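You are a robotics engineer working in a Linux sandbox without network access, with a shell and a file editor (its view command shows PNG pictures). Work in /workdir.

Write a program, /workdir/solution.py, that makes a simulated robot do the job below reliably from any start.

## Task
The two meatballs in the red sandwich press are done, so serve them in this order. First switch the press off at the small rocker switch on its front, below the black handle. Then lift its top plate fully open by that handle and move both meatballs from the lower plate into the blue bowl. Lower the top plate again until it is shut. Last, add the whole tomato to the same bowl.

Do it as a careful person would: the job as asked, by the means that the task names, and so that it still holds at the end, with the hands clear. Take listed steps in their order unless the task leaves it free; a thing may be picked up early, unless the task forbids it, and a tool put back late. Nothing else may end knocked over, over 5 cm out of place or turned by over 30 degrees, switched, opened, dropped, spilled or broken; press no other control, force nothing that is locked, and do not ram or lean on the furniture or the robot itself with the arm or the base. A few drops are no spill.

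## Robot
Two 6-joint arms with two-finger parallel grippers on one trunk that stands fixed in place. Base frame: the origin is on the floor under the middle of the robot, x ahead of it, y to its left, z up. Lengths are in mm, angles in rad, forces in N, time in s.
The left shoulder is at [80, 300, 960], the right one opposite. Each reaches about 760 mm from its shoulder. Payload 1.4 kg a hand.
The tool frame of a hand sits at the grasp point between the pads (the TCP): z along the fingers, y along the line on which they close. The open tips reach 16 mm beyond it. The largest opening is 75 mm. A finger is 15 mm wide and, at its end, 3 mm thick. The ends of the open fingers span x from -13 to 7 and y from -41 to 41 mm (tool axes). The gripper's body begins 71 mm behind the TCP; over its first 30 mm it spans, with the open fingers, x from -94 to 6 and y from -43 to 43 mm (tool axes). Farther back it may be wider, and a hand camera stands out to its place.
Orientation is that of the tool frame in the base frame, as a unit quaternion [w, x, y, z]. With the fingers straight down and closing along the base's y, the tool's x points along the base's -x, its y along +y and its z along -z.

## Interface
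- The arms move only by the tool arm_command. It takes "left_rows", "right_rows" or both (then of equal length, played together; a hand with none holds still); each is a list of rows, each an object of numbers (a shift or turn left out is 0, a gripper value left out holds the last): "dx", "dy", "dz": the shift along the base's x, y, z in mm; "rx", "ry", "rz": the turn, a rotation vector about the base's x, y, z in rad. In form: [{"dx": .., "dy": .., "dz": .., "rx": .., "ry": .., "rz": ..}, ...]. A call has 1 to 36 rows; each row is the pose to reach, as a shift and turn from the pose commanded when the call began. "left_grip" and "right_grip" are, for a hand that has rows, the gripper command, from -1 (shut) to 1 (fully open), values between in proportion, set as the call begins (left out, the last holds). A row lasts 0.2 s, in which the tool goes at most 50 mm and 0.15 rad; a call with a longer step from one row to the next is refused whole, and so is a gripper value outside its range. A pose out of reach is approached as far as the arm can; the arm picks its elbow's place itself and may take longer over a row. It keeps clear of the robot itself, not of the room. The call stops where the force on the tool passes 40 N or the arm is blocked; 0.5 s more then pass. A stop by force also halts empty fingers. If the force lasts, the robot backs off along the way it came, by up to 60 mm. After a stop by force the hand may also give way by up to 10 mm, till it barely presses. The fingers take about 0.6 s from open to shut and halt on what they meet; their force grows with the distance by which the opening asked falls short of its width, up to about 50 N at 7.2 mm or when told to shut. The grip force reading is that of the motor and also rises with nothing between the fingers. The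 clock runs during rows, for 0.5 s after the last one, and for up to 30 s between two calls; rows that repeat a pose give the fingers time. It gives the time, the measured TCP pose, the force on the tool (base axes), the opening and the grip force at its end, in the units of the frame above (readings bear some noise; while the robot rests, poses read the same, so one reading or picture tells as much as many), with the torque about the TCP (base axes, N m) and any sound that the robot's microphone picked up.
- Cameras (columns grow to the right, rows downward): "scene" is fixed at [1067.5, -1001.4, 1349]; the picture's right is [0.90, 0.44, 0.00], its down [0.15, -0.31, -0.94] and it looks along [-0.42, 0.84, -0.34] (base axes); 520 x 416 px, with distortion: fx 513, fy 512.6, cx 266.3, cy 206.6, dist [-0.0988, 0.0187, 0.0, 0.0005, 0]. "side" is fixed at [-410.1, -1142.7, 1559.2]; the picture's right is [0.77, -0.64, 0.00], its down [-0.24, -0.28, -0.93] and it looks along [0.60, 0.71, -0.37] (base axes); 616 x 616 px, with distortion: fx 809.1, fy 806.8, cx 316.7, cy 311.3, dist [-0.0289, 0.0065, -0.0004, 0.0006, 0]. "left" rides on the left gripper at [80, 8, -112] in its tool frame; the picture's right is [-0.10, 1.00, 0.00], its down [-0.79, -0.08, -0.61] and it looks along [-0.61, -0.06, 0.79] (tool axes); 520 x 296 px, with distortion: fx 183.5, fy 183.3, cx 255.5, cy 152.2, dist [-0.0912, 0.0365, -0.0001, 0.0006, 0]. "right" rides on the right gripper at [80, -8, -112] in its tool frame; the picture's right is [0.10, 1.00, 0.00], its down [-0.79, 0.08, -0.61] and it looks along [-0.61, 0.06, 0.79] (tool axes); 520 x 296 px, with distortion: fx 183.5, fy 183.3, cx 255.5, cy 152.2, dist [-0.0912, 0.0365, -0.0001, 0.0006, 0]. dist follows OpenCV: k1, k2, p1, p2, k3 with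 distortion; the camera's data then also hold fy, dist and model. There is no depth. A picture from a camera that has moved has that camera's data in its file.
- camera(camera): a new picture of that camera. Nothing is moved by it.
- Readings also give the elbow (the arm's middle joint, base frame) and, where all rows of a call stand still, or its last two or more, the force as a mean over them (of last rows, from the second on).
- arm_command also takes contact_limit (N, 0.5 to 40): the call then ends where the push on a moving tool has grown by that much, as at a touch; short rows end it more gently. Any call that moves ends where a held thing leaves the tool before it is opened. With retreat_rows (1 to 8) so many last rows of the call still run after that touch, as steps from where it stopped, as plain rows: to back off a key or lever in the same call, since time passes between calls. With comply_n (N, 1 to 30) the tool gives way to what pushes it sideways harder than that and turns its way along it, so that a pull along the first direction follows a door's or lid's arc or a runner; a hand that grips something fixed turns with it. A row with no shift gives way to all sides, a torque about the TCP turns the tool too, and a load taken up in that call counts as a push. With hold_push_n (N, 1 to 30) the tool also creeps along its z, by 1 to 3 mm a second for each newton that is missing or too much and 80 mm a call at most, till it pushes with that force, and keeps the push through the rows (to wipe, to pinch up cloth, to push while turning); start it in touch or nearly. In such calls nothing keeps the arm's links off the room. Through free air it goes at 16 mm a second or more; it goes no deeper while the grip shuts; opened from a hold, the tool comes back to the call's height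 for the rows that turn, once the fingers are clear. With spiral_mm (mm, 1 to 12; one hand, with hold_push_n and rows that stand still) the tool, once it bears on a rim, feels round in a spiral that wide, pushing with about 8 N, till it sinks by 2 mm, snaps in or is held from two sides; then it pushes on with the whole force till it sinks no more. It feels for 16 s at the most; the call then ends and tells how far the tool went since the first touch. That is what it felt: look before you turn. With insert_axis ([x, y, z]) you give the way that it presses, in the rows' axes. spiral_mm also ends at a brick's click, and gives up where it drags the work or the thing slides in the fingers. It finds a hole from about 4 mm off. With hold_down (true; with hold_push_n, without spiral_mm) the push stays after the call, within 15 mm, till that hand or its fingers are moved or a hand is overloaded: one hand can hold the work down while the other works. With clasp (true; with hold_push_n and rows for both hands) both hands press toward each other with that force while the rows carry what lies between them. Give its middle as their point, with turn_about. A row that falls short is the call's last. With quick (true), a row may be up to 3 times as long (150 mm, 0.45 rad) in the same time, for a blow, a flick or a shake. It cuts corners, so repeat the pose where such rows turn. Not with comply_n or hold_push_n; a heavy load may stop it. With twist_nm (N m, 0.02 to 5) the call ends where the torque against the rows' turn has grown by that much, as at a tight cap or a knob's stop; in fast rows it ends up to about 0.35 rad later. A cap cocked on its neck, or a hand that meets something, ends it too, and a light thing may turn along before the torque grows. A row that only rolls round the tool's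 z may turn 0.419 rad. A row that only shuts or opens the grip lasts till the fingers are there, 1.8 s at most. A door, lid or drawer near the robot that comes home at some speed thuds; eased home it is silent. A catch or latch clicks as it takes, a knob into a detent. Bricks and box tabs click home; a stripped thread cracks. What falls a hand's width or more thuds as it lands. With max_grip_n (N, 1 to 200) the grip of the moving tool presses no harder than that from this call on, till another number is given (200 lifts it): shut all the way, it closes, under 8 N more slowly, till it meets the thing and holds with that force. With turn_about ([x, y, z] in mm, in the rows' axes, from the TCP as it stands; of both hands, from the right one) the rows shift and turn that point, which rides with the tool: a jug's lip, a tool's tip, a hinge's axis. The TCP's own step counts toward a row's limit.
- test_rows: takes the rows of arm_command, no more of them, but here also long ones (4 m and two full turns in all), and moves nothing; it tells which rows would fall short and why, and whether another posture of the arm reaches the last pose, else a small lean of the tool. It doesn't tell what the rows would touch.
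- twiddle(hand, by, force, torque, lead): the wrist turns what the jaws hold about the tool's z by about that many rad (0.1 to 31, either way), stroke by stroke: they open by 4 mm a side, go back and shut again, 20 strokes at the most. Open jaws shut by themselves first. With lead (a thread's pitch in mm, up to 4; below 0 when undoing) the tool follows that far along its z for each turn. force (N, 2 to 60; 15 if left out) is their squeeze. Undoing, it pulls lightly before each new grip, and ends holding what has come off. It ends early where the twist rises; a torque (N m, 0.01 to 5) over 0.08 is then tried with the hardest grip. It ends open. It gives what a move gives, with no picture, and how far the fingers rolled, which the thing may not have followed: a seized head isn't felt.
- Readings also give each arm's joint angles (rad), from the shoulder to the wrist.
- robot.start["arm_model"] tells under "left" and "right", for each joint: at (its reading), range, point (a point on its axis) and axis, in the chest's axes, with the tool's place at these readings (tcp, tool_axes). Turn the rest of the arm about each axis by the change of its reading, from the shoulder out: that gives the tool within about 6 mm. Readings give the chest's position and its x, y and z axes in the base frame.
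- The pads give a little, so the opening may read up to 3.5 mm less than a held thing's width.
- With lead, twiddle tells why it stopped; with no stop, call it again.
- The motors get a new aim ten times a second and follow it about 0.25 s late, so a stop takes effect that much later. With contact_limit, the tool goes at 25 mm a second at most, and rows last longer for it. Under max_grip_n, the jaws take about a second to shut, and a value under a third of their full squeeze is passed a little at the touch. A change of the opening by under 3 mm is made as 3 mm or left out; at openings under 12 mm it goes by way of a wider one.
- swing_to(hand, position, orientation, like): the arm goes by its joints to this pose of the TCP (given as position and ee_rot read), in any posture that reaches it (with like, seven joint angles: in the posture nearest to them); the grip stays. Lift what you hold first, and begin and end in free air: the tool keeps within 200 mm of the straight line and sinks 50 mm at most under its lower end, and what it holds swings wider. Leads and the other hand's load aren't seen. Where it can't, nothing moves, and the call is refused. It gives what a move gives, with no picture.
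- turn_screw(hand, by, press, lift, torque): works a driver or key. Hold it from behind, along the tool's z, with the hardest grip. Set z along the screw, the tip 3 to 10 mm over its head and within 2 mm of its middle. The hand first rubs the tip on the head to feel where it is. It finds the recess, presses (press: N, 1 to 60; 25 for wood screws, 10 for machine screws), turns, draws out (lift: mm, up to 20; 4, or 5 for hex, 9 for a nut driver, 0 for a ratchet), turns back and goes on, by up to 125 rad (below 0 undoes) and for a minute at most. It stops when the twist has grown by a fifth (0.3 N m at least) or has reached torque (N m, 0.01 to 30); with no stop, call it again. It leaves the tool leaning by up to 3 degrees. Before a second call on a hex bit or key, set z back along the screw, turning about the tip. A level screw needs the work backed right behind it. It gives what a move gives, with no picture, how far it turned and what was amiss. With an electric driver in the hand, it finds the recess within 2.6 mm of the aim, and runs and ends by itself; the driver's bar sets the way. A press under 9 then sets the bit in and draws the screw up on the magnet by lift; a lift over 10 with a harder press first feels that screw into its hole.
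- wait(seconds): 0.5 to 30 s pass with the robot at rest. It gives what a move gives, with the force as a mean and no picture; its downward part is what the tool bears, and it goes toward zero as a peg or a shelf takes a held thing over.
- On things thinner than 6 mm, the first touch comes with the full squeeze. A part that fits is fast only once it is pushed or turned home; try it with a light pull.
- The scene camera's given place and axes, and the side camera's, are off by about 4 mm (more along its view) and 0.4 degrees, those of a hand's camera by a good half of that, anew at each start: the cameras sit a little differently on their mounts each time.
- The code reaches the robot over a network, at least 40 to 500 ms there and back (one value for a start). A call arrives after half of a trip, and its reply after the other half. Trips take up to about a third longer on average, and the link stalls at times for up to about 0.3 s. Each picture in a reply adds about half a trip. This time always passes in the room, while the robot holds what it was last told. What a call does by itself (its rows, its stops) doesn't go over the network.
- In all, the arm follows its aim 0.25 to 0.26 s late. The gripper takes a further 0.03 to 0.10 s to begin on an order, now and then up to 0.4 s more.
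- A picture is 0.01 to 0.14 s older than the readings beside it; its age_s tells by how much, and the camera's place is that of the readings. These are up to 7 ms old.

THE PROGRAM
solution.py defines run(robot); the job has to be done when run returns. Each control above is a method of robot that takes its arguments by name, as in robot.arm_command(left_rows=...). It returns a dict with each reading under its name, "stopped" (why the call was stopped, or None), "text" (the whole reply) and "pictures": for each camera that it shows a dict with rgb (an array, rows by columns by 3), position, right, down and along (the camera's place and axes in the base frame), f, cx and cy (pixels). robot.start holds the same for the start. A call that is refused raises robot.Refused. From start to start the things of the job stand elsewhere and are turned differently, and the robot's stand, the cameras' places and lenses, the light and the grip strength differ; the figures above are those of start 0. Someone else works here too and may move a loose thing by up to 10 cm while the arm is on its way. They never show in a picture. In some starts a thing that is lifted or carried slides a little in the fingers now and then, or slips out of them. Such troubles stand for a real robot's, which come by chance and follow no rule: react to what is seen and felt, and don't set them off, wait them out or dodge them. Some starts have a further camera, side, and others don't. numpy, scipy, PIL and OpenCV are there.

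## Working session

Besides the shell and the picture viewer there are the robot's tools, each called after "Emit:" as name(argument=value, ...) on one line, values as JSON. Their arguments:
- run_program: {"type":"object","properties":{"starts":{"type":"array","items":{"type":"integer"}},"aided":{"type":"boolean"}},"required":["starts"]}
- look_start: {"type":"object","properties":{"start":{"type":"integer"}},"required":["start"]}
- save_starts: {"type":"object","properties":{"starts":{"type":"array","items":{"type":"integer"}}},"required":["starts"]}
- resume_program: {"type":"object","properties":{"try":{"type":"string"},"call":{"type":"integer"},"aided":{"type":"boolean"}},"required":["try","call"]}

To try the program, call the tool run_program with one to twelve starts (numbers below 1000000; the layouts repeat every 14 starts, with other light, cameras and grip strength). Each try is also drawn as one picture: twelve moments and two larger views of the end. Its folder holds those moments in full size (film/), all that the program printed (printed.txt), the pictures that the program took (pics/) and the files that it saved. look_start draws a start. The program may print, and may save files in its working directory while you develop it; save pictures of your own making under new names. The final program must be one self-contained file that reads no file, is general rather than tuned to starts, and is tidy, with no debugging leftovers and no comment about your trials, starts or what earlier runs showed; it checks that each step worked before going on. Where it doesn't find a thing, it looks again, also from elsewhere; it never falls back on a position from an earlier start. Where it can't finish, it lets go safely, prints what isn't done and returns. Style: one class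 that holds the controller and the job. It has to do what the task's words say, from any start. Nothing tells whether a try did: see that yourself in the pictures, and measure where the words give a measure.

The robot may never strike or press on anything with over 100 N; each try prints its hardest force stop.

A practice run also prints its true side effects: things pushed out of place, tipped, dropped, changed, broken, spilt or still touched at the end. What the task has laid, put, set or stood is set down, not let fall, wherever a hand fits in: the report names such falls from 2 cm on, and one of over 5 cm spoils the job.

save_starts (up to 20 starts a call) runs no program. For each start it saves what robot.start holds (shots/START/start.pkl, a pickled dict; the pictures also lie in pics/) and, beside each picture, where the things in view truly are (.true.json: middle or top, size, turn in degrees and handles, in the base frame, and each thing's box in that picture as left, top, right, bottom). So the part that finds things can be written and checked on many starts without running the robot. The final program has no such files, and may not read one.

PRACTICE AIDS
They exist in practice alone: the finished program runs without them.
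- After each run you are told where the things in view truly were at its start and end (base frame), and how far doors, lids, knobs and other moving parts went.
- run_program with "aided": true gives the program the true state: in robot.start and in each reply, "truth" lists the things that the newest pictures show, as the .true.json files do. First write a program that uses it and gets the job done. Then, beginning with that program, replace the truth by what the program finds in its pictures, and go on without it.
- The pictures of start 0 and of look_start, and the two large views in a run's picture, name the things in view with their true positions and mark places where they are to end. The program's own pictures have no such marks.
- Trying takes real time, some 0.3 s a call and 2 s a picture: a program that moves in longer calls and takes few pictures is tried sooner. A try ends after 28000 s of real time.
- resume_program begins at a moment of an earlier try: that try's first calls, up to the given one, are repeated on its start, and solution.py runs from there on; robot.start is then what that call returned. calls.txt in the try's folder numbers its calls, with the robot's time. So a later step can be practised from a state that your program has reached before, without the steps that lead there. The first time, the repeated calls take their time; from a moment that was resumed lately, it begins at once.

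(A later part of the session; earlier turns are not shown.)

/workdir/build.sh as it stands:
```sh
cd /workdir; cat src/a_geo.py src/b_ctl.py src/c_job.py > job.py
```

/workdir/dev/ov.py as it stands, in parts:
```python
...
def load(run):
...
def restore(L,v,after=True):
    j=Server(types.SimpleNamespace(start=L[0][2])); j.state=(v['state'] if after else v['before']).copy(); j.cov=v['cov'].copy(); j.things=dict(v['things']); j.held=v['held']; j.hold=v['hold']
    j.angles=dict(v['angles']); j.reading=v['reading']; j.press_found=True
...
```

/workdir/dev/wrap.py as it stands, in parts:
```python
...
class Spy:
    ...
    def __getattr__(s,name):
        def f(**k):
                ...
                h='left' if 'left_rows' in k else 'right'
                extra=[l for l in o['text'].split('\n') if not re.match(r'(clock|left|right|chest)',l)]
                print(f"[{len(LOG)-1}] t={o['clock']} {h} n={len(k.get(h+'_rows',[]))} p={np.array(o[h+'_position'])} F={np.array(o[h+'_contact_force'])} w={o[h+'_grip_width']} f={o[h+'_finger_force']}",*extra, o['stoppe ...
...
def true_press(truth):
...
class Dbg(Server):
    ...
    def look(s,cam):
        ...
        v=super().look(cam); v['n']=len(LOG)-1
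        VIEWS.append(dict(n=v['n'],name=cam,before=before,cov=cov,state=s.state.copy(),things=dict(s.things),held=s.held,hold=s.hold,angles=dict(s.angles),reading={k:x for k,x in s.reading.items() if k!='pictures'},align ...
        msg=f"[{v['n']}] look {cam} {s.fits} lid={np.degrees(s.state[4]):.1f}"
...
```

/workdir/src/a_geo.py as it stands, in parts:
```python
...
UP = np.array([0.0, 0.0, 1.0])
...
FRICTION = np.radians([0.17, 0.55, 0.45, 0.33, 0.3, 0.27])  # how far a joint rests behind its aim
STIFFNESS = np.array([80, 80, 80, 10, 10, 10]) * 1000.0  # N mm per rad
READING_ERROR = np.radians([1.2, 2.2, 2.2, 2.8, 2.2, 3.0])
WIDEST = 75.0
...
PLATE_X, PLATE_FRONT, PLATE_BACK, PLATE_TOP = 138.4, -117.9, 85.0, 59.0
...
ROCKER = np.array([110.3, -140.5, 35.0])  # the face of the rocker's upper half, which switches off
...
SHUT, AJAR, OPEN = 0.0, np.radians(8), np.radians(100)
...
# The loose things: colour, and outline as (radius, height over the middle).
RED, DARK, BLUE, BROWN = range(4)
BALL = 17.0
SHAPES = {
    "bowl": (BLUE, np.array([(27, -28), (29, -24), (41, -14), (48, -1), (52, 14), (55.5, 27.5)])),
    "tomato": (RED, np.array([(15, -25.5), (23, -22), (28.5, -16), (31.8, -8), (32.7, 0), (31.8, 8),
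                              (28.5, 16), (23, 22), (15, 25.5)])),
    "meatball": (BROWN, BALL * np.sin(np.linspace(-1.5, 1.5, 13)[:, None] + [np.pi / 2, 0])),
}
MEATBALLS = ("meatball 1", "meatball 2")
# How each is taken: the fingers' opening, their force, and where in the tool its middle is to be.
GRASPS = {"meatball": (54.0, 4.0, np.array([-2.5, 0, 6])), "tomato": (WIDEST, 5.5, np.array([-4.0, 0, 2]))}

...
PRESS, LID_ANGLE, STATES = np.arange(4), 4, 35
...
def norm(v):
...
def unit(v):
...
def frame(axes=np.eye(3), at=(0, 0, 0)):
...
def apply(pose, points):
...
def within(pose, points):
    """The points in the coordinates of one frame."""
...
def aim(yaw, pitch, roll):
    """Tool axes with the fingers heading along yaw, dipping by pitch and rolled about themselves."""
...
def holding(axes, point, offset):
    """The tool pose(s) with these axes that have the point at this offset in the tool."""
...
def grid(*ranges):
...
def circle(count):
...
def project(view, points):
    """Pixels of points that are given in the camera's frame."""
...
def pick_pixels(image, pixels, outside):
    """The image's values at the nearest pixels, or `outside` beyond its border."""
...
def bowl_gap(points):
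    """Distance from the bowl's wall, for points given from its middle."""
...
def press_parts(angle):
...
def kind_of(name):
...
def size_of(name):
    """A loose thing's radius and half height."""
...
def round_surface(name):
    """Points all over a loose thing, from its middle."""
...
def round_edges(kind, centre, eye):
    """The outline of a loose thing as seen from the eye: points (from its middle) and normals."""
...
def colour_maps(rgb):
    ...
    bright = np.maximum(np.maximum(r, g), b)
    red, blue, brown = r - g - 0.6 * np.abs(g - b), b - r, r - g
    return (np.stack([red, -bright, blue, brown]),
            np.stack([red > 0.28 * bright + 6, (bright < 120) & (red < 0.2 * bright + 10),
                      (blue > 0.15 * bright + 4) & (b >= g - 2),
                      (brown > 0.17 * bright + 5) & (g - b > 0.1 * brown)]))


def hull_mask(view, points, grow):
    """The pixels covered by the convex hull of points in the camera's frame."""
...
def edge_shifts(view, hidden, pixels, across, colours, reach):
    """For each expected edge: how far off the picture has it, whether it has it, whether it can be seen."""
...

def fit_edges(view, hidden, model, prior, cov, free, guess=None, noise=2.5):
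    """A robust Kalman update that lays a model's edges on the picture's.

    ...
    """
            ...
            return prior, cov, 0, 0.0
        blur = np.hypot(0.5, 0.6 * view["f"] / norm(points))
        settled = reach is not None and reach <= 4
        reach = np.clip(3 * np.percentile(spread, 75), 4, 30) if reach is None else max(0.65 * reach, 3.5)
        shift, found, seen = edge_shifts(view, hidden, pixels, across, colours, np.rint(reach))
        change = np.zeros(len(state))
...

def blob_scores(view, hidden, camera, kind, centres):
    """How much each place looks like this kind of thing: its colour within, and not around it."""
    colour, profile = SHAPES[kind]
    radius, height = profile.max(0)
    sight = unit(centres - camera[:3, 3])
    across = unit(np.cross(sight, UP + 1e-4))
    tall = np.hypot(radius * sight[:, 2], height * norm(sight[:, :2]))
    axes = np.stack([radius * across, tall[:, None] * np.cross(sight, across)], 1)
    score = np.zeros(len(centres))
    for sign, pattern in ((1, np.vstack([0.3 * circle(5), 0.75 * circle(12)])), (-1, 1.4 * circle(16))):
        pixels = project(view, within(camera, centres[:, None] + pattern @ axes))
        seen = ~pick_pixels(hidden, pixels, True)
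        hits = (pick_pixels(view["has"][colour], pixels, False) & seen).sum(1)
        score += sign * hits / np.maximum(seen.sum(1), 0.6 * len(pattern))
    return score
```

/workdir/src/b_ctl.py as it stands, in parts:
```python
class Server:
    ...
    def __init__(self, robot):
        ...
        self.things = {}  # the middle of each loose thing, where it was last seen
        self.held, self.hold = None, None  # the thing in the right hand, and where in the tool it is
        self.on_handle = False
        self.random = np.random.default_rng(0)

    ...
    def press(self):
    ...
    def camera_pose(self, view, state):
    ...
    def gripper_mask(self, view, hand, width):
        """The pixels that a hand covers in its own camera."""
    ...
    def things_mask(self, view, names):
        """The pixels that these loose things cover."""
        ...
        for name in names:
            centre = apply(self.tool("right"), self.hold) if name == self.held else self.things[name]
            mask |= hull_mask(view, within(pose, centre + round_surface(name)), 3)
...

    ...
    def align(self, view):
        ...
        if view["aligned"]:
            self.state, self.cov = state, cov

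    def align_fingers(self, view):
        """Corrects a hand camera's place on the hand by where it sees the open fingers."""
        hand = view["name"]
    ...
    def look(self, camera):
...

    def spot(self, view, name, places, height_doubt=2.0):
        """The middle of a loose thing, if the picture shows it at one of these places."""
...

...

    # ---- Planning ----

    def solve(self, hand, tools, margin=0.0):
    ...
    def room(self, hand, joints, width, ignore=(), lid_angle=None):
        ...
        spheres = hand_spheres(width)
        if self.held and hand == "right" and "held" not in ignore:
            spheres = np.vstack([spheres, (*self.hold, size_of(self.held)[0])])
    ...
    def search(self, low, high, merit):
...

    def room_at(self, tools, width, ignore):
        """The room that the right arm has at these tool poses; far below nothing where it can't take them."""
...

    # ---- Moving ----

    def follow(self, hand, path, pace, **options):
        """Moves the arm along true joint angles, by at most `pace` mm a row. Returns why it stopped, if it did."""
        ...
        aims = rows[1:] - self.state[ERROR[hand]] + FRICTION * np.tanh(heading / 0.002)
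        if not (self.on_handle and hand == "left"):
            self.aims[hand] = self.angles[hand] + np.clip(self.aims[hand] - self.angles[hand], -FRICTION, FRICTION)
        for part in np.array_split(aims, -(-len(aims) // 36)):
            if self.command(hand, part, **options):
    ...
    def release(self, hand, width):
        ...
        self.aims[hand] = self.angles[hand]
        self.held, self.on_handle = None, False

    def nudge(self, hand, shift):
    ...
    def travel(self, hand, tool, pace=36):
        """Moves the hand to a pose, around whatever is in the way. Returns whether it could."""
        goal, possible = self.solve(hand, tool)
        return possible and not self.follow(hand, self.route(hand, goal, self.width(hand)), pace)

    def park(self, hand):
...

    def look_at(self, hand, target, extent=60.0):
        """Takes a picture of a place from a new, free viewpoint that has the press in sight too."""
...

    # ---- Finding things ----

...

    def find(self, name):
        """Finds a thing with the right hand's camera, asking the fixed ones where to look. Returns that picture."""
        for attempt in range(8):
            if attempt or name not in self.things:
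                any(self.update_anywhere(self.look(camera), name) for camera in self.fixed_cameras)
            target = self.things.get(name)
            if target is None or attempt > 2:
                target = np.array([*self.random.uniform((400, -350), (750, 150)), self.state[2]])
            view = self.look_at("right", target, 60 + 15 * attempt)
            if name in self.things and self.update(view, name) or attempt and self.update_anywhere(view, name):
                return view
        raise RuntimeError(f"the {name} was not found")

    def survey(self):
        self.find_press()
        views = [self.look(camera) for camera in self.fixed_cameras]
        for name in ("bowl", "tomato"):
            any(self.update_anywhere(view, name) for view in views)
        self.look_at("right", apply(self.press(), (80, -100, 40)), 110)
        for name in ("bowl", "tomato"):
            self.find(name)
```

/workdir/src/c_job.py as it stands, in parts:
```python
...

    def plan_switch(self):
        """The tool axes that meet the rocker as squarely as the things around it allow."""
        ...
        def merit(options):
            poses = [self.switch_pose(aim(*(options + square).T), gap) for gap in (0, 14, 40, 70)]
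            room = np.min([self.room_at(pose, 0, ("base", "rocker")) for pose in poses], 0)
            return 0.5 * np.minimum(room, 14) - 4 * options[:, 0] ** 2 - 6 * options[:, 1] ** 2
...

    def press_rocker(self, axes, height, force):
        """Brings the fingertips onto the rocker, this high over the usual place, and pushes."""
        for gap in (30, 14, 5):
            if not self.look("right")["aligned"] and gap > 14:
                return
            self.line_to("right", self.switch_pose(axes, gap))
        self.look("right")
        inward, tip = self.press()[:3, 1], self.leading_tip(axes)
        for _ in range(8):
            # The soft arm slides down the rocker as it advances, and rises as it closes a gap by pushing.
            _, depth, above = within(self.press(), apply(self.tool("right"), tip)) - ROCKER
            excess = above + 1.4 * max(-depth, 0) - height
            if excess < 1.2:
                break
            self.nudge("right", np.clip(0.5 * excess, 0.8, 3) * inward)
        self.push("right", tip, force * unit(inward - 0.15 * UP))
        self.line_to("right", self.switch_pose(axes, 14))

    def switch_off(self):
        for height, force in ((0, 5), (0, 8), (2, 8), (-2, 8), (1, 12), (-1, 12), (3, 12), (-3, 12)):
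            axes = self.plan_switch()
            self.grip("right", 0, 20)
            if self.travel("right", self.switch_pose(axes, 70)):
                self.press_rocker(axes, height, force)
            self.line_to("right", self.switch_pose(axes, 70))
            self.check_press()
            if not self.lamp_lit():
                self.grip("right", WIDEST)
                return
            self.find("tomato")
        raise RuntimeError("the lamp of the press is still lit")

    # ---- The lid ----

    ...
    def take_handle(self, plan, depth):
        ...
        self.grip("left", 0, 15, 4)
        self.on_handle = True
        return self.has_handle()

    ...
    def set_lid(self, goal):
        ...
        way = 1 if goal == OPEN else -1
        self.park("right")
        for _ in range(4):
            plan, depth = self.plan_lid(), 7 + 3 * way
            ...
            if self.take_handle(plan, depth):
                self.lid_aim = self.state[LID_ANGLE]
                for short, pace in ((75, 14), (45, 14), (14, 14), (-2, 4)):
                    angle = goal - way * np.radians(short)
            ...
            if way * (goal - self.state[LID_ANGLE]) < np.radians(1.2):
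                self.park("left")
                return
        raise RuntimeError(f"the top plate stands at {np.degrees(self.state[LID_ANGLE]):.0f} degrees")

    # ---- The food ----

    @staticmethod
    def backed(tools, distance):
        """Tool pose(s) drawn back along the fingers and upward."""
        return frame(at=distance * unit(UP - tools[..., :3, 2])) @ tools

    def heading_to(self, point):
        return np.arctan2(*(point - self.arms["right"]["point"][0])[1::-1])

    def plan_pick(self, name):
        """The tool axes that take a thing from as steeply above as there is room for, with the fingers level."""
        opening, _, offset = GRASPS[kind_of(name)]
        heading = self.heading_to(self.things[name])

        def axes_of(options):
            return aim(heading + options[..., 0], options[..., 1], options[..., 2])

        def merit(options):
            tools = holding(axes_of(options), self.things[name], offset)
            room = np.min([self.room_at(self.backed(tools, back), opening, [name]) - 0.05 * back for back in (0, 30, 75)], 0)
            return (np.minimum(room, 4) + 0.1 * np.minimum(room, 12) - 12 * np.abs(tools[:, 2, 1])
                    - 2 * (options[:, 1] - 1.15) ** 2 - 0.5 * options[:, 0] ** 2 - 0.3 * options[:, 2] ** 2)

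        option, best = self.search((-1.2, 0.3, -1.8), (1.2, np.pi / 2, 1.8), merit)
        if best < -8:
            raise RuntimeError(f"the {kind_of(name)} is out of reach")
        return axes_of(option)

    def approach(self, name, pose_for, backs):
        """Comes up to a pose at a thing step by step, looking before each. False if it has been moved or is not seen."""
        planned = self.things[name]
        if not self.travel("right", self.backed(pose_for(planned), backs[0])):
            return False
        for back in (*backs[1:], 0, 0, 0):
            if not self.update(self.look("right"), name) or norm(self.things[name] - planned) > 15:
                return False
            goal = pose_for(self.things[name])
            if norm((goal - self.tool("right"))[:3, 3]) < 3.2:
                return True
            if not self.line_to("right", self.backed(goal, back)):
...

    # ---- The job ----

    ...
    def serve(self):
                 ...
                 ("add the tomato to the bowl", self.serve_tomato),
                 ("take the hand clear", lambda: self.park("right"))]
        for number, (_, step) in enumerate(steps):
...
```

```bash
cd /workdir; cp -r src src_v1; python - <<'E'
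a=open('src/a_geo.py').read()
def rep(s,x,y,n=1):
    assert s.count(x)>=1,(x,s.count(x)); return s.replace(x,y)
a=rep(a,'''STIFFNESS =''','''SAG = np.radians([0.3, 0.7, 0.6, 1.2, 0.5, 0.5])  # the most that is made up for of a further lag
STIFFNESS =''')
a=rep(a,'''RED, DARK, BLUE, BROWN = range(4)
BALL = 17.0''','''RED, DARK, BLUE, BROWN, PALE = range(5)
BALL = 15.5''')
a=rep(a,'''# How each is taken''','''ROUGHNESS = {"bowl": 0.8, "tomato": 0.9, "meatball": 1.4}  # how far the true outline may stray
# How each is taken''')
a=rep(a,'''"meatball": (54.0, 4.0, np.array([-2.5, 0, 6])), "tomato": (WIDEST, 5.5,''','''"meatball": (52.0, 3.0, np.array([-2.5, 0, 5])), "tomato": (WIDEST, 4.5,''')
a=rep(a,'''    red, blue, brown = r - g - 0.6 * np.abs(g - b), b - r, r - g
    return (np.stack([red, -bright, blue, brown]),
            np.stack([red > 0.28 * bright + 6, (bright < 120) & (red < 0.2 * bright + 10),
                      (blue > 0.15 * bright + 4) & (b >= g - 2),
                      (brown > 0.17 * bright + 5) & (g - b > 0.1 * brown)]))''','''    red, blue, warmth = r - g - 0.6 * np.abs(g - b), b - r, (r - g) / (bright + 25)
    return (np.stack([red, -bright, blue, 200 * warmth]),
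            np.stack([red > 0.28 * bright + 6, (bright < 120) & (red < 0.2 * bright + 10),
                      (blue > 0.15 * bright + 4) & (b >= g - 2), (warmth > 0.18) & (warmth < 0.5),
                      (palest > 75) & (palest > 0.65 * bright)]))''')
a=rep(a,"guess=None, noise=2.5):","guess=None, noise=2.5, roughness=0.6):")
a=rep(a,'''blur = np.hypot(0.5, 0.6 * view["f"] / norm(points))''','''blur = np.hypot(0.5, roughness * view["f"] / norm(points))''')
a=rep(a,'''        shift, found, seen = edge_shifts(view, hidden, pixels, across, colours, np.rint(reach))''','''        shift, found, seen = edge_shifts(view, hidden, pixels, across, colours, np.rint(max(reach, 2.5 * np.median(blur))))''')
i=a.index("def blob_scores")
a=a[:i]+'''def blob_scores(view, hidden, camera, kind, centres):
    """For each place: how much it looks like this kind of thing, with its colour within and not around it,
    how much of what lies around it is pale, and how much of it is in sight."""
    colour, (radius, height) = SHAPES[kind][0], size_of(kind)
    sight = unit(centres - camera[:3, 3])
    across = unit(np.cross(sight, UP + 1e-4))
    tall = np.hypot(radius * sight[:, 2], height * norm(sight[:, :2]))
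    axes = np.stack([radius * across, tall[:, None] * np.cross(sight, across)], 1)
    inner, outer = (project(view, within(camera, centres[:, None] + pattern @ axes))
                    for pattern in (np.vstack([0.3 * circle(5), 0.75 * circle(12)]), 1.45 * circle(16)))

    def share(pixels, has):
        seen = ~pick_pixels(hidden, pixels, True)
        return (pick_pixels(view["has"][has], pixels, False) & seen).sum(1) / np.maximum(seen.sum(1), 0.6 * seen.shape[1])

    return share(inner, colour) - share(outer, colour), share(outer, PALE), 1 - pick_pixels(hidden, inner, True).mean(1)


'''
open('src/a_geo.py','w').write(a)

b=open('src/b_ctl.py').read()
b=rep(b,'''        self.held, self.hold = None, None  # the thing in the right hand, and where in the tool it is
        self.on_handle = False
''','''        self.spreads = {}  # the covariances of those places
        self.hand = "right"  # the hand at work; the other one is parked
        self.held, self.hold = None, None  # what it holds, and where in the tool that is
        self.taken_from = None
        self.lid_aim = None  # the lid angle that the left hand is aimed at, while it holds the bar
''')
b=rep(b,'''apply(self.tool("right"), self.hold) if''','''apply(self.tool(self.hand), self.hold) if''')
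b=rep(b,'''if self.held and hand == "right" and''','''if self.held and hand == self.hand and''')
i=b.index("    def spot(self"); k=b.index("    # ---- Planning")
b=b[:i]+'''    def cover(self, view, name):
        """The pixels where something else may hide a thing, or be taken for it."""
        camera = self.camera_pose(view, self.state)
        hidden = view["robot"] | self.things_mask(view, set(self.things) - {name, "bowl"})
        if name != "bowl" and "bowl" in self.things:
            wall = within(camera, self.things["bowl"] + round_surface("bowl"))
            hidden |= hull_mask(view, wall, 0) & ~hull_mask(view, wall[-48:], 0)
        for part in (press_parts(self.state[LID_ANGLE])[key] for key in ("base", "lid") if name == "tomato"):
            corners = apply(self.press() @ part[0], grid(*[(-1, 1)] * 3) * (part[1] + 0.8 * part[2]))
            hidden |= hull_mask(view, within(camera, np.linspace(corners[:, None], corners, 8).reshape(-1, 3)), 2)
        return hidden

    def spot(self, view, name, places, known=False):
        """Notes a thing's place if the picture shows it at one of these; if known, weighed against its last one."""
        kind, camera, hidden = kind_of(name), self.camera_pose(view, self.state), self.cover(view, name)
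        scores, pale, _ = blob_scores(view, hidden, camera, kind, places)
        if known:
            scores -= 0.01 * norm(places - self.things[name])
        elif kind == "meatball":
            scores[(places[:, 2] < self.state[2] + BALL + 1) & (pale < 0.6)] = 0
        if not len(scores) or scores.max() < (0.35 if known else 0.55):
            return False

        def model(state):
            points, normals = round_edges(kind, state[:3], camera[:3, 3])
            return (np.full(len(points), SHAPES[kind][0]),
                    lambda other, out: within(camera, other[:3] + points + (other[3] + out) * normals))

        guess = np.append(places[scores.argmax()], 0)
        prior, cov = guess.copy(), np.diag([8, 8, 2 + 4 * self.in_bowl(guess[:3]) * (kind == "tomato"), 0.6 * ROUGHNESS[kind]]) ** 2
        if known:
            prior[:3], cov[:3, :3] = self.things[name], self.spreads[name]
        state, cov, matches, share = fit_edges(view, hidden, model, prior, cov, range(4), guess, 2.5, ROUGHNESS[kind])
        if matches < 12 or share < (0.35 if known else 0.45):
            return False
        for content in self.served() if name == "bowl" else ():
            self.things[content] = self.things[content] + state[:3] - self.things[name]
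        self.things[name] = state[:3]
        self.spreads[name] = cov[:3, :3] + np.eye(3) * (0.8 + 0.004 * norm(state[:3] - camera[:3, 3])) ** 2
        return True

    def resting_height(self, name, places, beneath=()):
        """How high the middle of a thing lies at these places: on the table, the plate, the bowl or things in it."""
        radius, height = size_of(name)
        heights = np.full(len(places), self.state[2] + height)
        if name == "bowl":
            return heights
        x, y, _ = within(self.press(), places).T
        heights[(np.abs(x) < PLATE_X) & (y > PLATE_FRONT) & (y < PLATE_BACK)] += PLATE_TOP
        if "bowl" in self.things:
            out, steps = norm((places - self.things["bowl"])[:, :2]), np.arange(0, 50, 2)
            gaps = bowl_gap(grid(steps, [0], np.arange(60, -24, -1) + radius - height)).reshape(len(steps), -1)
            heights[out < 48] = self.things["bowl"][2] + np.interp(out[out < 48], steps, 60 - (gaps < radius).argmax(1))
        for other in beneath:
            apart = norm((places - self.things[other])[:, :2]) / (radius + BALL)
            over = self.things[other][2] + (height + BALL) * np.sqrt(np.maximum(1 - apart ** 2, 0))
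            heights = np.where(apart < 0.9, np.maximum(heights, over), heights)
        return heights

    def resting_places(self, name, around, reach):
        """The places near a point where a thing could lie."""
        radius = size_of(name)[0]
        steps = np.arange(-reach, reach + 1, radius / (6 if reach < 200 else 3.5))
        places = grid(steps + around[0], steps + around[1], [0])
        beyond = (np.abs(within(self.press(), places)[:, :2] - (0, -15)) - (150, 115)).max(1)
        places = places[(beyond > 0.5 * radius) | (beyond < -12) & (name in MEATBALLS)]
        places[:, 2] = self.resting_height(name, places, set(self.served()) - {name} if name == "tomato" else ())
        return places

    def in_bowl(self, point):
        return "bowl" in self.things and norm((point - self.things["bowl"])[:2]) < 45

    def served(self):
        """The things that were last seen in the bowl."""
        return [name for name, at in self.things.items() if name not in ("bowl", self.held) and self.in_bowl(at)]

    def track(self, view, name):
        """Looks for a thing at its last place, and then around it. Returns whether it was seen."""
        last, steps = self.things[name], np.linspace(-0.45, 0.45, 7) * size_of(name)[0]
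        return (self.spot(view, name, last + grid(steps, steps, steps[1:-1]), known=True)
                or self.spot(view, name, self.resting_places(name, last, 130)))

    def spot_anywhere(self, view, name):
        return self.spot(view, name, self.resting_places(name, (620, 0), 480))

    def notice_moves(self, view):
        """Finds those things again that are plainly gone from their places. Returns whether there were any."""
        camera, moved = self.camera_pose(view, self.state), False
        for name in set(self.things) - {self.held, *self.served()}:
            last, steps = self.things[name], np.linspace(-0.5, 0.5, 3) * size_of(name)[0]
            if name in MEATBALLS and self.state[LID_ANGLE] < OPEN / 2:
                continue
            scores, _, in_sight = blob_scores(view, self.cover(view, name), camera, kind_of(name),
                                              last + grid(steps, steps, steps))
            if in_sight.min() > 0.6 and scores.max() < 0.25:
                moved |= self.spot(view, name, self.resting_places(name, last, 130))
        return moved

'''+b[k:]
i=b.index("    def room_at"); k=b.index("    # ---- Moving")
b=b[:i]+'''    def room_at(self, hand, tools, width, ignore):
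        """The room that an arm has at these tool poses; far below nothing where it can't take them."""
        joints, possible = self.solve(hand, tools, 0.07)
        room = np.full(len(tools), -1000.0)
        room[possible] = self.room(hand, joints[possible], width, ignore)
        return room

    def heading_to(self, hand, point):
        return np.arctan2(*(point - self.arms[hand]["point"][0])[1::-1])

'''+b[k:]
b=rep(b,'''        if not (self.on_handle and hand == "left"):
            self.aims[hand] = self.angles[hand] + np.clip(self.aims[hand] - self.angles[hand], -FRICTION, FRICTION)
''','''        if self.lid_aim is None:
            aims += np.clip(self.extra_lag(hand), -SAG, SAG)
''')
b=rep(b,'''    def follow(self''','''    def extra_lag(self, hand):
        """How much farther the joints are behind their aims than friction explains."""
        lag = self.aims[hand] - self.angles[hand]
        return lag - np.clip(lag, -FRICTION, FRICTION)

    def follow(self''')
b=rep(b,"        self.held, self.on_handle = None, False\n","        self.held = self.lid_aim = None\n")
b=rep(b,'''        goal, possible = self.solve(hand, tool)
        return possible''','''        goal, possible = self.solve(hand, tool)
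        self.aims[hand] = self.aims[hand] - self.extra_lag(hand)  # in free air it is an offset of the aims
        return possible''')
i=b.index("    def look_at"); k=b.index("    # ---- Finding things")
b=b[:i]+'''    def work_with(self, hand):
        if hand != self.hand:
            self.park(self.hand)
        self.hand = hand

    def look_at(self, hand, target, extent=60.0, steep=0.0):
        """Takes a picture of a place from a new, free viewpoint that has the press in sight too."""
        heading, count = self.heading_to(hand, target), 8000
        axes = aim(*self.random.uniform((heading - 0.6, 0.5, -1.8), (heading + 0.6, 1.7, 1.8), (count, 3)).T)
        offsets = self.random.uniform((-160, -170, 30 + extent), (70, 170, 110 + 2 * extent), (count, 3))
        tools = holding(axes, target, offsets)
        joints, possible = self.solve(hand, tools, 0.1)
        possible &= tools[:, 2, 3] > self.state[2] + (110 if self.press_found else 230)
        tools, joints = tools[possible][:1000], joints[possible][:1000]
        picture, cameras = self.robot.start["pictures"][hand], tools @ self.mounts[hand]
        covered = self.gripper_mask(picture, hand, self.width(hand))
        score = steep * unit(cameras[:, :3, 3] - target)[:, 2] - 0.2 * np.abs(joints - self.joints(hand)).max(1)
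        for weight, points in ((4, target + grid(*[(-extent, 0, extent)] * 2, [0])),
                               (self.press_found, apply(self.press(), grid((-150, 0, 150), (-150, 0, 100), (10, 110))))):
            pixels = project(picture, apply(np.linalg.inv(cameras), points))
            score += weight * (~pick_pixels(covered, pixels, True)).mean(1)
        best = np.argsort(-score)[:150]
        for tool in tools[best][self.room(hand, joints[best], WIDEST) > 45][:1]:
            self.travel(hand, tool)
        return self.look(hand)

'''+b[k:]
i=b.index("    def find(self, name)")
b=b[:i]+'''    def find(self, name):
        """Finds a thing with the camera of the hand at work, asking the fixed ones where to look. Returns the picture."""
        for attempt in range(8):
            if attempt or name not in self.things:
                any(self.spot_anywhere(self.look(camera), name) for camera in self.fixed_cameras)
            target = self.things.get(name)
            if target is None or attempt in (3, 5, 7):
                target = np.array([*self.random.uniform((400, -350), (750, 150)), self.state[2]])
            view = self.look_at(self.hand, target, 60 + 15 * attempt, steep=1 + 2 * self.in_bowl(target))
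            if name in self.things and self.track(view, name) or attempt and self.spot_anywhere(view, name):
                return view
        raise RuntimeError(f"the {kind_of(name)} was not found")

    def survey(self):
        self.find_press()
        views = [self.look(camera) for camera in self.fixed_cameras]
        for name in ("bowl", "tomato"):
            any(self.spot_anywhere(view, name) for view in views)
        self.look_at("right", apply(self.press(), (80, -100, 40)), 110)
        for name in ("bowl", "tomato"):
            self.find(name)

'''
b=rep(b,'''                self.state, self.cov = state, cov
                return
        self.find_press()''','''                self.state, self.cov = state, cov
                self.notice_moves(view)
                return
        self.find_press()''')
open('src/b_ctl.py','w').write(b)

c=open('src/c_job.py').read()
c=rep(c,'''self.room_at(pose, 0,''','''self.room_at("right", pose, 0,''')
i=c.index("    def press_rocker"); k=c.index("    # ---- The lid")
c=c[:i]+'''    def press_rocker(self, axes, height, force):
        """Brings the fingertips onto the rocker, this much above the usual place, and presses till it clicks."""
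        for gap in (30, 14, 5):
            view = self.look("right")
            if gap > 14 and (self.notice_moves(view) or not view["aligned"]):
                return
            self.line_to("right", frame(at=height * UP) @ self.switch_pose(axes, gap))
        inward, tip = self.press()[:3, 1], self.leading_tip(axes)
        for _ in range(6):
            self.nudge("right", 2.5 * inward)
            if "click" in self.reading.get("heard", ""):
                break
            # Where the fingertips slide down, the soft arm has to be strained the right way instead.
            if within(self.press(), apply(self.tool("right"), tip))[2] < ROCKER[2] + height - 1.5:
                self.push("right", tip, force * inward)
                break
        self.line_to("right", self.switch_pose(axes, 14))

    def switch_off(self):
        for height, force in ((0, 6), (2, 8), (-2, 8), (0, 12), (4, 12), (-4, 12)):
            axes = self.plan_switch()
            self.grip("right", 0, 20)
            if self.travel("right", self.switch_pose(axes, 70)):
                self.press_rocker(axes, height, force)
            self.line_to("right", self.switch_pose(axes, 70))
            self.check_press()
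            if not self.lamp_lit():
                return
        raise RuntimeError("the lamp of the press is still lit")

'''+c[k:]
c=rep(c,'''        self.on_handle = True
        return self.has_handle()''','''        self.lid_aim = self.state[LID_ANGLE]
        return self.has_handle()''')
c=rep(c,'''                self.lid_aim = self.state[LID_ANGLE]
                for short''','''                for short''')
c=rep(c,'''        self.park("right")
        for _ in range(4):''','''        self.work_with("left")
        for _ in range(4):''')
c=rep(c,'''                self.park("left")
                return''','''                return''')
i=c.index("    # ---- The food"); k=c.index("    # ---- The job")
c=c[:i]+'''    # ---- The food ----

    @staticmethod
    def backed(tools, distance):
        """Tool pose(s) drawn back along the fingers and upward."""
        return frame(at=distance * unit(UP - tools[..., :3, 2])) @ tools

    def approach(self, goal, name, backs, tolerance):
        """Comes up to a pose step by step, looking before each. The pose goes with the named thing, if any.
        Returns False if the way is barred, or if that thing is not seen or something has been moved."""
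        planned, shift = self.things.get(name), np.zeros(3)
        if not self.travel(self.hand, self.backed(goal, backs[0])):
            return False
        for back in (*backs[1:], 0, 0, 0):
            view = self.look(self.hand)
            if name:
                seen = self.track(view, name)
                shift = self.things[name] - planned
                if norm(shift) > 15 or not seen and back == backs[1]:
                    return False
            if back and self.notice_moves(view):
                return False
            if (np.abs(within(self.tool(self.hand), goal[:3, 3] + shift)) < tolerance).all():
                break
            if not self.line_to(self.hand, self.backed(frame(at=shift) @ goal, back)):
                return False
        return True

    def has_held(self):
        return abs(self.width(self.hand) - 2 * size_of(self.held)[0]) < 10

    def rise(self):
        """Draws the hand back and up from where it has been working."""
        tool = self.tool(self.hand)
        for distance in (70, 40, 20):
            if self.solve(self.hand, self.backed(tool, distance))[1]:
                self.line_to(self.hand, self.backed(tool, distance))
                return

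    def plan_pick(self, hand, name):
        """The pose that takes a thing from as steeply above as there is room for, or None."""
        opening, _, offset = GRASPS[kind_of(name)]
        ahead = (self.heading_to(hand, self.things[name]), 0, 0)

        def tools_of(options):
            return holding(aim(*(options + ahead).T), self.things[name], offset)

        def merit(options):
            tools = tools_of(options)
            room = np.min([self.room_at(hand, self.backed(tools, back), opening, [name]) - 0.05 * back
                           for back in (0, 30, 75)], 0)
            return (np.minimum(room, 4) + 0.1 * np.minimum(room, 12) - 12 * np.abs(tools[:, 2, 1])
                    - 2 * (options[:, 1] - 1.15) ** 2 - 0.5 * options[:, 0] ** 2 - 0.3 * options[:, 2] ** 2)

        option, best = self.search((-1.2, 0.3, -1.8), (1.2, np.pi / 2, 1.8), merit)
        return tools_of(option) if best > (-3 if hand == "right" and name in MEATBALLS else -8) else None

    def pick(self, name):
        """Takes a thing in the right hand, or in the left if only that reaches it. Returns whether it is held."""
        opening, force, _ = GRASPS[kind_of(name)]
        for hand in ("right", "left"):
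            goal = self.plan_pick(hand, name)
            if goal is not None:
                break
        else:
            raise RuntimeError(f"the {kind_of(name)} is out of reach")
        self.work_with(hand)
        self.grip(hand, opening)
        if self.approach(goal, name, (75, 40, 16), (4.5, 4, 4.5)):
            self.held, self.taken_from = name, self.things[name]
            self.hold = within(self.tool(hand), self.things[name]) * (1, 0, 1)
            self.grip(hand, 0, force, 8)
            if not self.has_held():
                self.release(hand, opening)
        self.rise()
        return self.held is not None

    def plan_place(self, middle, reach):
        """The pose that sets the held thing down near a point, as low as the hand gets there, or None."""
        ahead, width = (self.heading_to(self.hand, middle), 0, 0), self.width(self.hand) + 8
        lowest = self.resting_height(self.held, middle[None])[0]

        def tools_of(options):
            places = middle + options[:, 3:] * (1, 1, 0)
            places[:, 2] = self.resting_height(self.held, places, self.served()) + options[:, 5]
            return holding(aim(*(options[:, :3] + ahead).T), places, self.hold), places[:, 2] - lowest

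        def merit(options):
            tools, drop = tools_of(options)
            room = np.min([self.room_at(self.hand, self.backed(tools, back), width, ["held", *self.served()])
                           for back in (0, 20, 60)], 0)
            return (3 * np.minimum(room, 4) + 0.2 * np.minimum(room, 10) - drop - 0.3 * options[:, 5]
                    - 15 * np.abs(tools[:, 2, 1]) - 2 * (options[:, 1] - 1.1) ** 2 - options[:, 0] ** 2 - options[:, 2] ** 2)

        option, best = self.search((-1, 0.2, -1.6, -reach, -reach, 0), (1, np.pi / 2, 1.6, reach, reach, 45), merit)
        return tools_of(option[None])[0][0] if best > (-65 if self.hand == "right" else -15) else None

    def put(self, goal, name=None):
        """Takes the held thing to a pose and lets go. Returns whether the hand is empty, also if by a slip."""
        held = self.held
        arrived = self.approach(goal, name, (60, 25, 10), 4)
        self.things[held] = apply(self.tool(self.hand), self.hold)
        if not arrived:
            self.grip(self.hand, 0, GRASPS[kind_of(held)][1], 6)
        if arrived or not self.has_held():
            self.release(self.hand, min(self.width(self.hand) + 10, WIDEST) if arrived else WIDEST)
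        self.rise()
        return self.held is None

    def handover_place(self):
        """A free place on the lower plate, as near as may be to the right arm."""
        places = apply(self.press(), grid(np.arange(-100, 101, 10), (-85, -65), [PLATE_TOP + BALL]))
        for other in set(self.things) - {self.held}:
            places = places[norm(places - self.things[other]) > 65]
        return places[norm(places - self.arms["right"]["point"][0]).argmin()]

    def deliver(self):
        """Sets the held thing down in the bowl. A left hand that can't get there leaves it for the right one."""
        for _ in range(5):
            goal, name = self.plan_place(self.things["bowl"], 44 - size_of(self.held)[0]), "bowl"
            if goal is None and self.hand == "left" and self.held in MEATBALLS:
                goal, name = self.plan_place(self.handover_place(), 1), None
            if goal is None:
                raise RuntimeError("the bowl is out of reach")
            if self.put(goal, name):
                return
            self.find("bowl")
        raise RuntimeError("the hand did not get to the bowl")

    def find_meatballs(self):
        """Finds both meatballs afresh: in the bowl, on the plate, or wherever else they have got to."""
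        last = [self.things.pop(name) for name in MEATBALLS if name in self.things]
        plate = apply(self.press(), (0, -30, PLATE_TOP))
        for site in ["bowl"] * any(map(self.in_bowl, last)) + ["plate", "bowl", "plate"]:
            view = self.find("bowl") if site == "bowl" else self.look_at("right", plate, 110, steep=1)
            around, reach = (self.things["bowl"], 42) if site == "bowl" else (plate, 170)
            if all(name in self.things or self.spot(view, name, self.resting_places(name, around, reach))
                   for name in MEATBALLS):
                return
        for name in MEATBALLS:
            if name not in self.things:
                self.find(name)

    def serve_meatballs(self):
        for _ in range(10):
            self.work_with("right")
            self.grip("right", WIDEST)
            self.find_meatballs()
            waiting = [name for name in MEATBALLS if name not in self.served()]
            if not waiting:
                return
            if self.pick(min(waiting, key=lambda name: norm(self.things[name] - self.things["bowl"]))):
                self.deliver()
        raise RuntimeError("the meatballs could not be moved")

    def serve_tomato(self):
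        for _ in range(7):
            self.work_with("right")
            self.find("bowl")
            self.find("tomato")
            if "tomato" in self.served():
                return
            if self.pick("tomato"):
                self.deliver()
        raise RuntimeError("the tomato could not be moved")

'''+c[k:]
c=rep(c,'''lambda: self.park("right"))]''','''lambda: self.park(self.hand))]''')
open('src/c_job.py','w').write(c)

s=open('dev/wrap.py').read()
i=s.index("    def spot("); k=s.index("    def plan_switch")
s=s[:i]+'''    def spot(s,view,name,places,known=False):
        ok=super().spot(view,name,places,known); P=true_press(s.robot.truth); msg=''
        if ok:
            c=s.things[name]; msg=f'@press {within(s.press(),c)}'
            cand=[t for t in s.robot.now if name.split()[0] in t['name']]
            if cand and P is not None:
                e=[within(s.press(),c)-within(P,np.array(t['centre'])) for t in cand]; msg+=f' err {min(e,key=norm)}'
        print('    spot',name,view['name'],'known' if known else len(places),msg or None); return ok
    def plan_pick(s,hand,name):
        a=super().plan_pick(hand,name); print('PLAN pick',hand,name,None if a is None else f'z {a[:3,2]*100} y {a[:3,1]*100}'); return a
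    def plan_place(s,m,r):
        p=super().plan_place(m,r); print('PLAN place',None if p is None else f'z {p[:3,2]*100} y {p[:3,1]*100} at {apply(p,s.hold)-m} hold {s.hold}'); return p
'''+s[k:]
s=s.replace("hold=s.hold,","hold=s.hold,hand=s.hand,spreads=dict(s.spreads),")
s=s.replace("if not re.match(r'(clock|left|right|chest)',l)","if not re.match(r'(clock|left|right|chest|stops so)',l)")
open('dev/wrap.py','w').write(s)
s=open('dev/ov.py').read()
s=s.replace("j.hold=v['hold']","j.hold=v['hold']; j.hand=v.get('hand','right'); j.spreads=dict(v.get('spreads',{k:np.eye(3)*6 for k in j.things}))")
open('dev/ov.py','w').write(s)
E
sh build.sh; cd dev; cat > trk.py <<'E'
from ov import *
from wrap import true_press
import time
# replay tracking of things offline over the right camera's views
for run in sys.argv[1:]:
    L,V=load(run); tr={}; things={}; spreads={}
    for i,(n,k,o) in enumerate(L):
        for t in o.get('truth',[]): tr[t['name']]=t
        if i in V and tr['sandwich press plate']['now']>95 and V[i]['name']=='right':
            j,view=restore(L,V[i]); P=true_press(tr); out=[]
            cur=[(t['name'].split()[-1],apply(j.press(),within(P,np.array(t['centre'])))) for t in o['truth'] if t['name'].split()[-1] in('meatball','bowl','tomato')]
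            held=j.held; hp=j.things.get(held)
            j.things={k:v for k,v in things.items() if k!=held}; j.spreads=spreads; j.held=None
            if held: 
                p=apply(j.tool('right'),j.hold); j.things={k:v for k,v in j.things.items() if not(k in MEATBALLS and not j.in_bowl(v) and norm(v-hp)<20)}
                view['robot']=view['robot']|hull_mask(view,within(j.camera_pose(view,j.state),p+round_surface('meatball')),3)
            for name in('bowl','tomato')+MEATBALLS[:1 if held else 2]:
                t0=time.process_time()
                how='t' if name in j.things and j.track(view,name) else 'a' if j.spot_anywhere(view,name) else None
                if how:
                    e=[j.things[name]-c for nm,c in cur if nm==kind_of(name)]
                    out.append(f"{name[0]}{name[-1] if name in MEATBALLS else ''}{how}{'(in)' if name in j.served() else ''} {np.round(min(e,key=norm),0) if e else '??'}")
            things=j.things
            print(run,i,'held' if held else '',*out)
E
python trk.py 007_start4 007_start8 | cut -c1-150
```

```text
007_start4 60  ba [ 3. -1. -1.] m1a [ 2. -5. -1.] m2a [-4. -1. -1.]
007_start4 63  m1t [ 1. -4. -1.] m2t [-4.  0.  0.]
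007_start4 65  m1t [ 0. -4. -1.] m2t [-4.  0.  1.]
007_start4 67  m1t [ 0. -3. -1.] m2t [-5.  0.  2.]
007_start4 69  m1t [-1. -4.  1.] m2t [-6. -0.  2.]
007_start4 71  m1t [-2. -4.  1.] m2t [-6. -1.  3.]
007_start4 76 held bt [ 3.  1. -1.]
007_start4 78 held bt [ 2.  1. -0.]
007_start4 80 held bt [ 1.  1. -1.]
007_start4 82 held bt [ 1.  1. -1.]
007_start4 87  bt [ 2. -0. -1.] m1a [ 2. -5. -1.] m2a(in) [10.  3. -0.]
007_start4 89  bt [ 3. -0. -2.] m1t [ 1. -5. -2.] m2t(in) [ 9.  1. -1.]
007_start4 91  bt [ 4. -1. -2.] m1t [ 2. -6. -2.] m2t(in) [ 9.  2. -1.]
007_start4 93  bt [ 4. -0. -2.] m1t [ 2. -6. -2.]
007_start4 96  bt [ 4. -1. -3.] m1t [ 3. -6. -3.] m2t(in) [ 9.  3. -2.]
007_start4 99  bt [ 4.  0. -2.] m1t [ 2. -6. -2.] m2t(in) [ 8.  4. -1.]
007_start4 102  bt [ 4.  1. -2.] m1t [ 1. -7. -0.] m2t(in) [ 8.  5. -2.]
007_start4 105  bt [ 2.  3. -2.] m2t(in) [ 5.  7. -3.]
007_start4 108  bt [ 4.  1. -2.] m1t [ 1. -9.  0.] m2t(in) [ 8.  4. -2.]
007_start4 110  bt [ 3. -1. -3.] m1t [ 1. -6. -0.] m2t(in) [ 5.  0. -1.]
007_start4 112  bt [ 3. -1. -3.] m1t [ 1. -7. -0.] m2t(in) [ 6.  1. -0.]
007_start4 114  bt [ 3. -1. -3.] m1t [ 1. -5. -1.] m2t(in) [ 4. -0. -1.]
007_start4 117  bt [ 4. -1. -3.] m1t [ 1. -6. -1.] m2t(in) [ 5.  0. -0.]
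007_start4 120  bt [ 5. -1. -3.] m1t [ 2. -7. -2.] m2t(in) [ 6.  0. -1.]
007_start4 123  bt [ 3. -0. -3.] m1t [ 3. -8. -2.] m2t(in) [ 5.  2. -0.]
007_start4 126  m1t [ 3. -4. -3.]
007_start4 128  m1t [ 3. -4. -2.]
007_start4 130  m1t [ 2. -3. -2.]
007_start4 132  m1t [ 2. -3. -2.]
007_start4 134  m1t [ 2. -3. -2.]
007_start4 137  bt [ 5. -0. -3.] m1t [ 3. -2. -2.] m2t(in) [ 5.  1. -1.]
007_start4 139  bt [ 4. -0. -4.] m1t [ 3. -4. -3.] m2t(in) [ 5.  1. -2.]
007_start4 141  bt [ 3.  0. -4.] m1t [ 2. -4.  0.] m2t(in) [ 5.  2. -1.]
007_start4 143  bt [ 3. -1. -3.] m1t [ 1. -5. -0.] m2t(in) [ 4.  1. -2.]
007_start4 146  bt [ 4. -0. -3.] m1t [ 1. -6. -2.] m2t(in) [6. 2. 0.]
007_start4 149  bt [ 4.  0. -3.] m1t [ 2. -6. -2.] m2t(in) [ 5.  2. -1.]
007_start4 152  m1t [ 2. -4. -2.]
007_start4 154  m1t [ 2. -4. -2.]
007_start4 156  m1t [ 1. -4. -1.]
007_start4 159  bt [ 4. -1. -3.] m1t [ 3. -4. -2.] m2t(in) [6. 1. 0.]
007_start4 161  bt [ 4. -1. -3.] m1t [ 3. -5. -3.] m2t(in) [ 6.  1. -1.]
007_start4 163  bt [ 5. -0. -3.] m1t [ 2. -6. -1.] m2t(in) [ 7.  1. -1.]
007_start4 165  bt [ 5. -0. -3.] m1t [ 1. -7. -1.] m2t(in) [ 7.  2. -2.]
007_start4 168  bt [ 4. -1. -3.] m1t [ 2. -8. -0.] m2t(in) [ 7.  2. -1.]
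007_start4 171  bt [ 4. -1. -3.] m1t [ 0. -7.  0.] m2t(in) [ 7.  1. -1.]
007_start4 174  m1t [ 1. -5.  0.] m2a [559.  90. -59.]
007_start4 176  m1t [ 0. -5.  1.]
007_start4 178  m1t [-1. -5.  2.]
007_start4 180  m1t [-2. -4.  3.]
007_start4 184 held bt [ 2.  0. -2.] m1a(in) [ 4.  2. -1.]
007_start4 186 held bt [ 2.  1. -2.] m1a(in) [ 8.  7. -0.]
007_start4 188 held bt [ 1.  1. -2.] m1a(in) [ 5.  4. -0.]
007_start4 190 held bt [ 2.  1. -2.] m1a(in) [ 4.  3. -0.]
007_start4 194 held bt [14.  5. -3.] m1a(in) [ 6. -1.  1.]
007_start4 196 held bt [12.  2. -4.] m1a(in) [11. -2.  1.]
007_start4 198 held bt [11.  2. -3.]
007_start4 200 held bt [10.  0. -3.]
007_start4 203 held bt [ 8.  1. -4.] m1a(in) [ 7. -2.  0.]
007_start4 205 held bt [ 5.  1. -3.] m1a(in) [7. 3. 1.]
007_start4 207 held bt [ 3.  1. -3.]
007_start4 209 held bt [ 2.  1. -2.]
007_start4 211 held bt [ 2.  1. -2.]
007_start4 213 held bt [ 2.  1. -2.]
007_start4 219  bt [ 6. -1. -3.] m1a [-25.   1.  47.] m2a [476. 500.  -3.]
007_start4 221  bt [ 5. -0. -3.] m1t(in) [ 6. -1.  1.]
007_start4 223  bt [ 5. -0. -3.] m1t(in) [ 7. -2.  1.] m2t [372. 418.  -3.]
007_start4 225  bt [ 4.  0. -3.] m1t(in) [ 7. -0.  1.] m2a [-276.  409.   -5.]
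007_start4 228  bt [ 3.  1. -3.] m1t(in) [3. 0. 2.] m2a(in) [ 9. 17. -1.]
007_start4 231  bt [ 4.  0. -2.] m1a [497. 472.  -3.] m2t(in) [ 4. -1.  2.]
007_start4 235  bt [ 5.  0. -3.] m1t [531. 498.  -4.] m2t(in) [ 5. -0.  2.]
007_start4 238  bt [ 6.  1. -3.] m1a [ 170. -163.   -4.] m2t(in) [5. 0. 1.]
007_start4 241  bt [ 5.  1. -3.] m1t [ 301. -145.   -4.] m2t(in) [ 5. -1.  2.]
007_start4 244  bt [ 5. -0. -4.] m1a [374. 427.  -3.] m2t(in) [ 5. -2.  2.]
007_start8 54  ba [10. -1. -3.] m1a [ 1.  6. -0.]
007_start8 57  ta [312. 271.  -2.]
007_start8 59  m1a [42. 20.  2.]
007_start8 62  bt [ 6.  1. -3.] ta [ 2. -1. -1.] m1t [ -1. -11.   1.] m2a [  1. -12.   0.]
007_start8 64  bt [ 5. -1. -3.] m1t [ -1. -11.   1.] m2t [ 0. -7.  2.]
007_start8 67  m1t [-6. -2.  1.]
007_start8 69  m1t [-5. -1.  0.]
007_start8 72  bt [ 3.  0. -3.] tt [ 1. -2. -1.] m1t [-4. -1.  0.] m2t [ 2. -6. -0.]
007_start8 74  bt [ 4. -1. -2.] m1t [-3.  2.  2.] m2t [ 2. -8. -2.]
007_start8 77  m1t [-3. -0.  1.]
007_start8 79  m1t [-3. -0.  1.]
007_start8 82  bt [ 4.  0. -2.] tt [ 2. -2. -1.] m1t [-3. -0.  1.] m2t [ 2. -9. -1.]
007_start8 84  bt [ 3. -2. -2.] tt [ 1.  0. -3.] m1t [-4.  2.  1.] m2t [ 1. -9. -1.]
007_start8 87  m1t [-4.  0.  1.]
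007_start8 89  m1t [-4.  0.  0.]
007_start8 92  bt [ 3. -0. -2.] tt [ 1.  0. -3.] m1t [-4.  0.  1.] m2t [ 1. -9. -1.]
007_start8 94  bt [ 3. -1. -2.] m1t [-4.  2.  1.] m2t [ 1. -8. -1.]
007_start8 97  m1t [-3. -0.  1.]
007_start8 99  m1t [-3. -1.  1.]
007_start8 102  bt [ 5. -1. -0.] tt [ 3.  0. -2.] m1t [-3. -1.  1.] m2t [ 1. -9.  0.]
007_start8 104  bt [ 4. -2. -2.] m1t [-3.  0.  2.] m2t [  1. -10.  -0.]
007_start8 107  m1t [-4. -1.  1.]
007_start8 109  m1t [-4. -0. -0.]
007_start8 112  bt [ 5.  1. -2.] tt [ 3.  0. -2.] m1t [-3.  0. -0.] m2t [  1. -11.   1.]
007_start8 114  m1t [-3.  1.  1.] m2t [  2. -11.   1.]
007_start8 117  m1t [-4.  0. -0.]
007_start8 119  m1t [-4. -0.  0.]
007_start8 122  bt [ 6.  0. -2.] tt [ 2. -0. -2.] m1t [-3.  0.  0.] m2t [  1. -11.   1.]
007_start8 124  bt [ 5. -1. -3.] m1t [-3.  1.  0.] m2t [ 1. -7.  4.]
007_start8 127  m1t [-3. -0.  1.]
007_start8 129  m1t [-3. -0.  0.]
```

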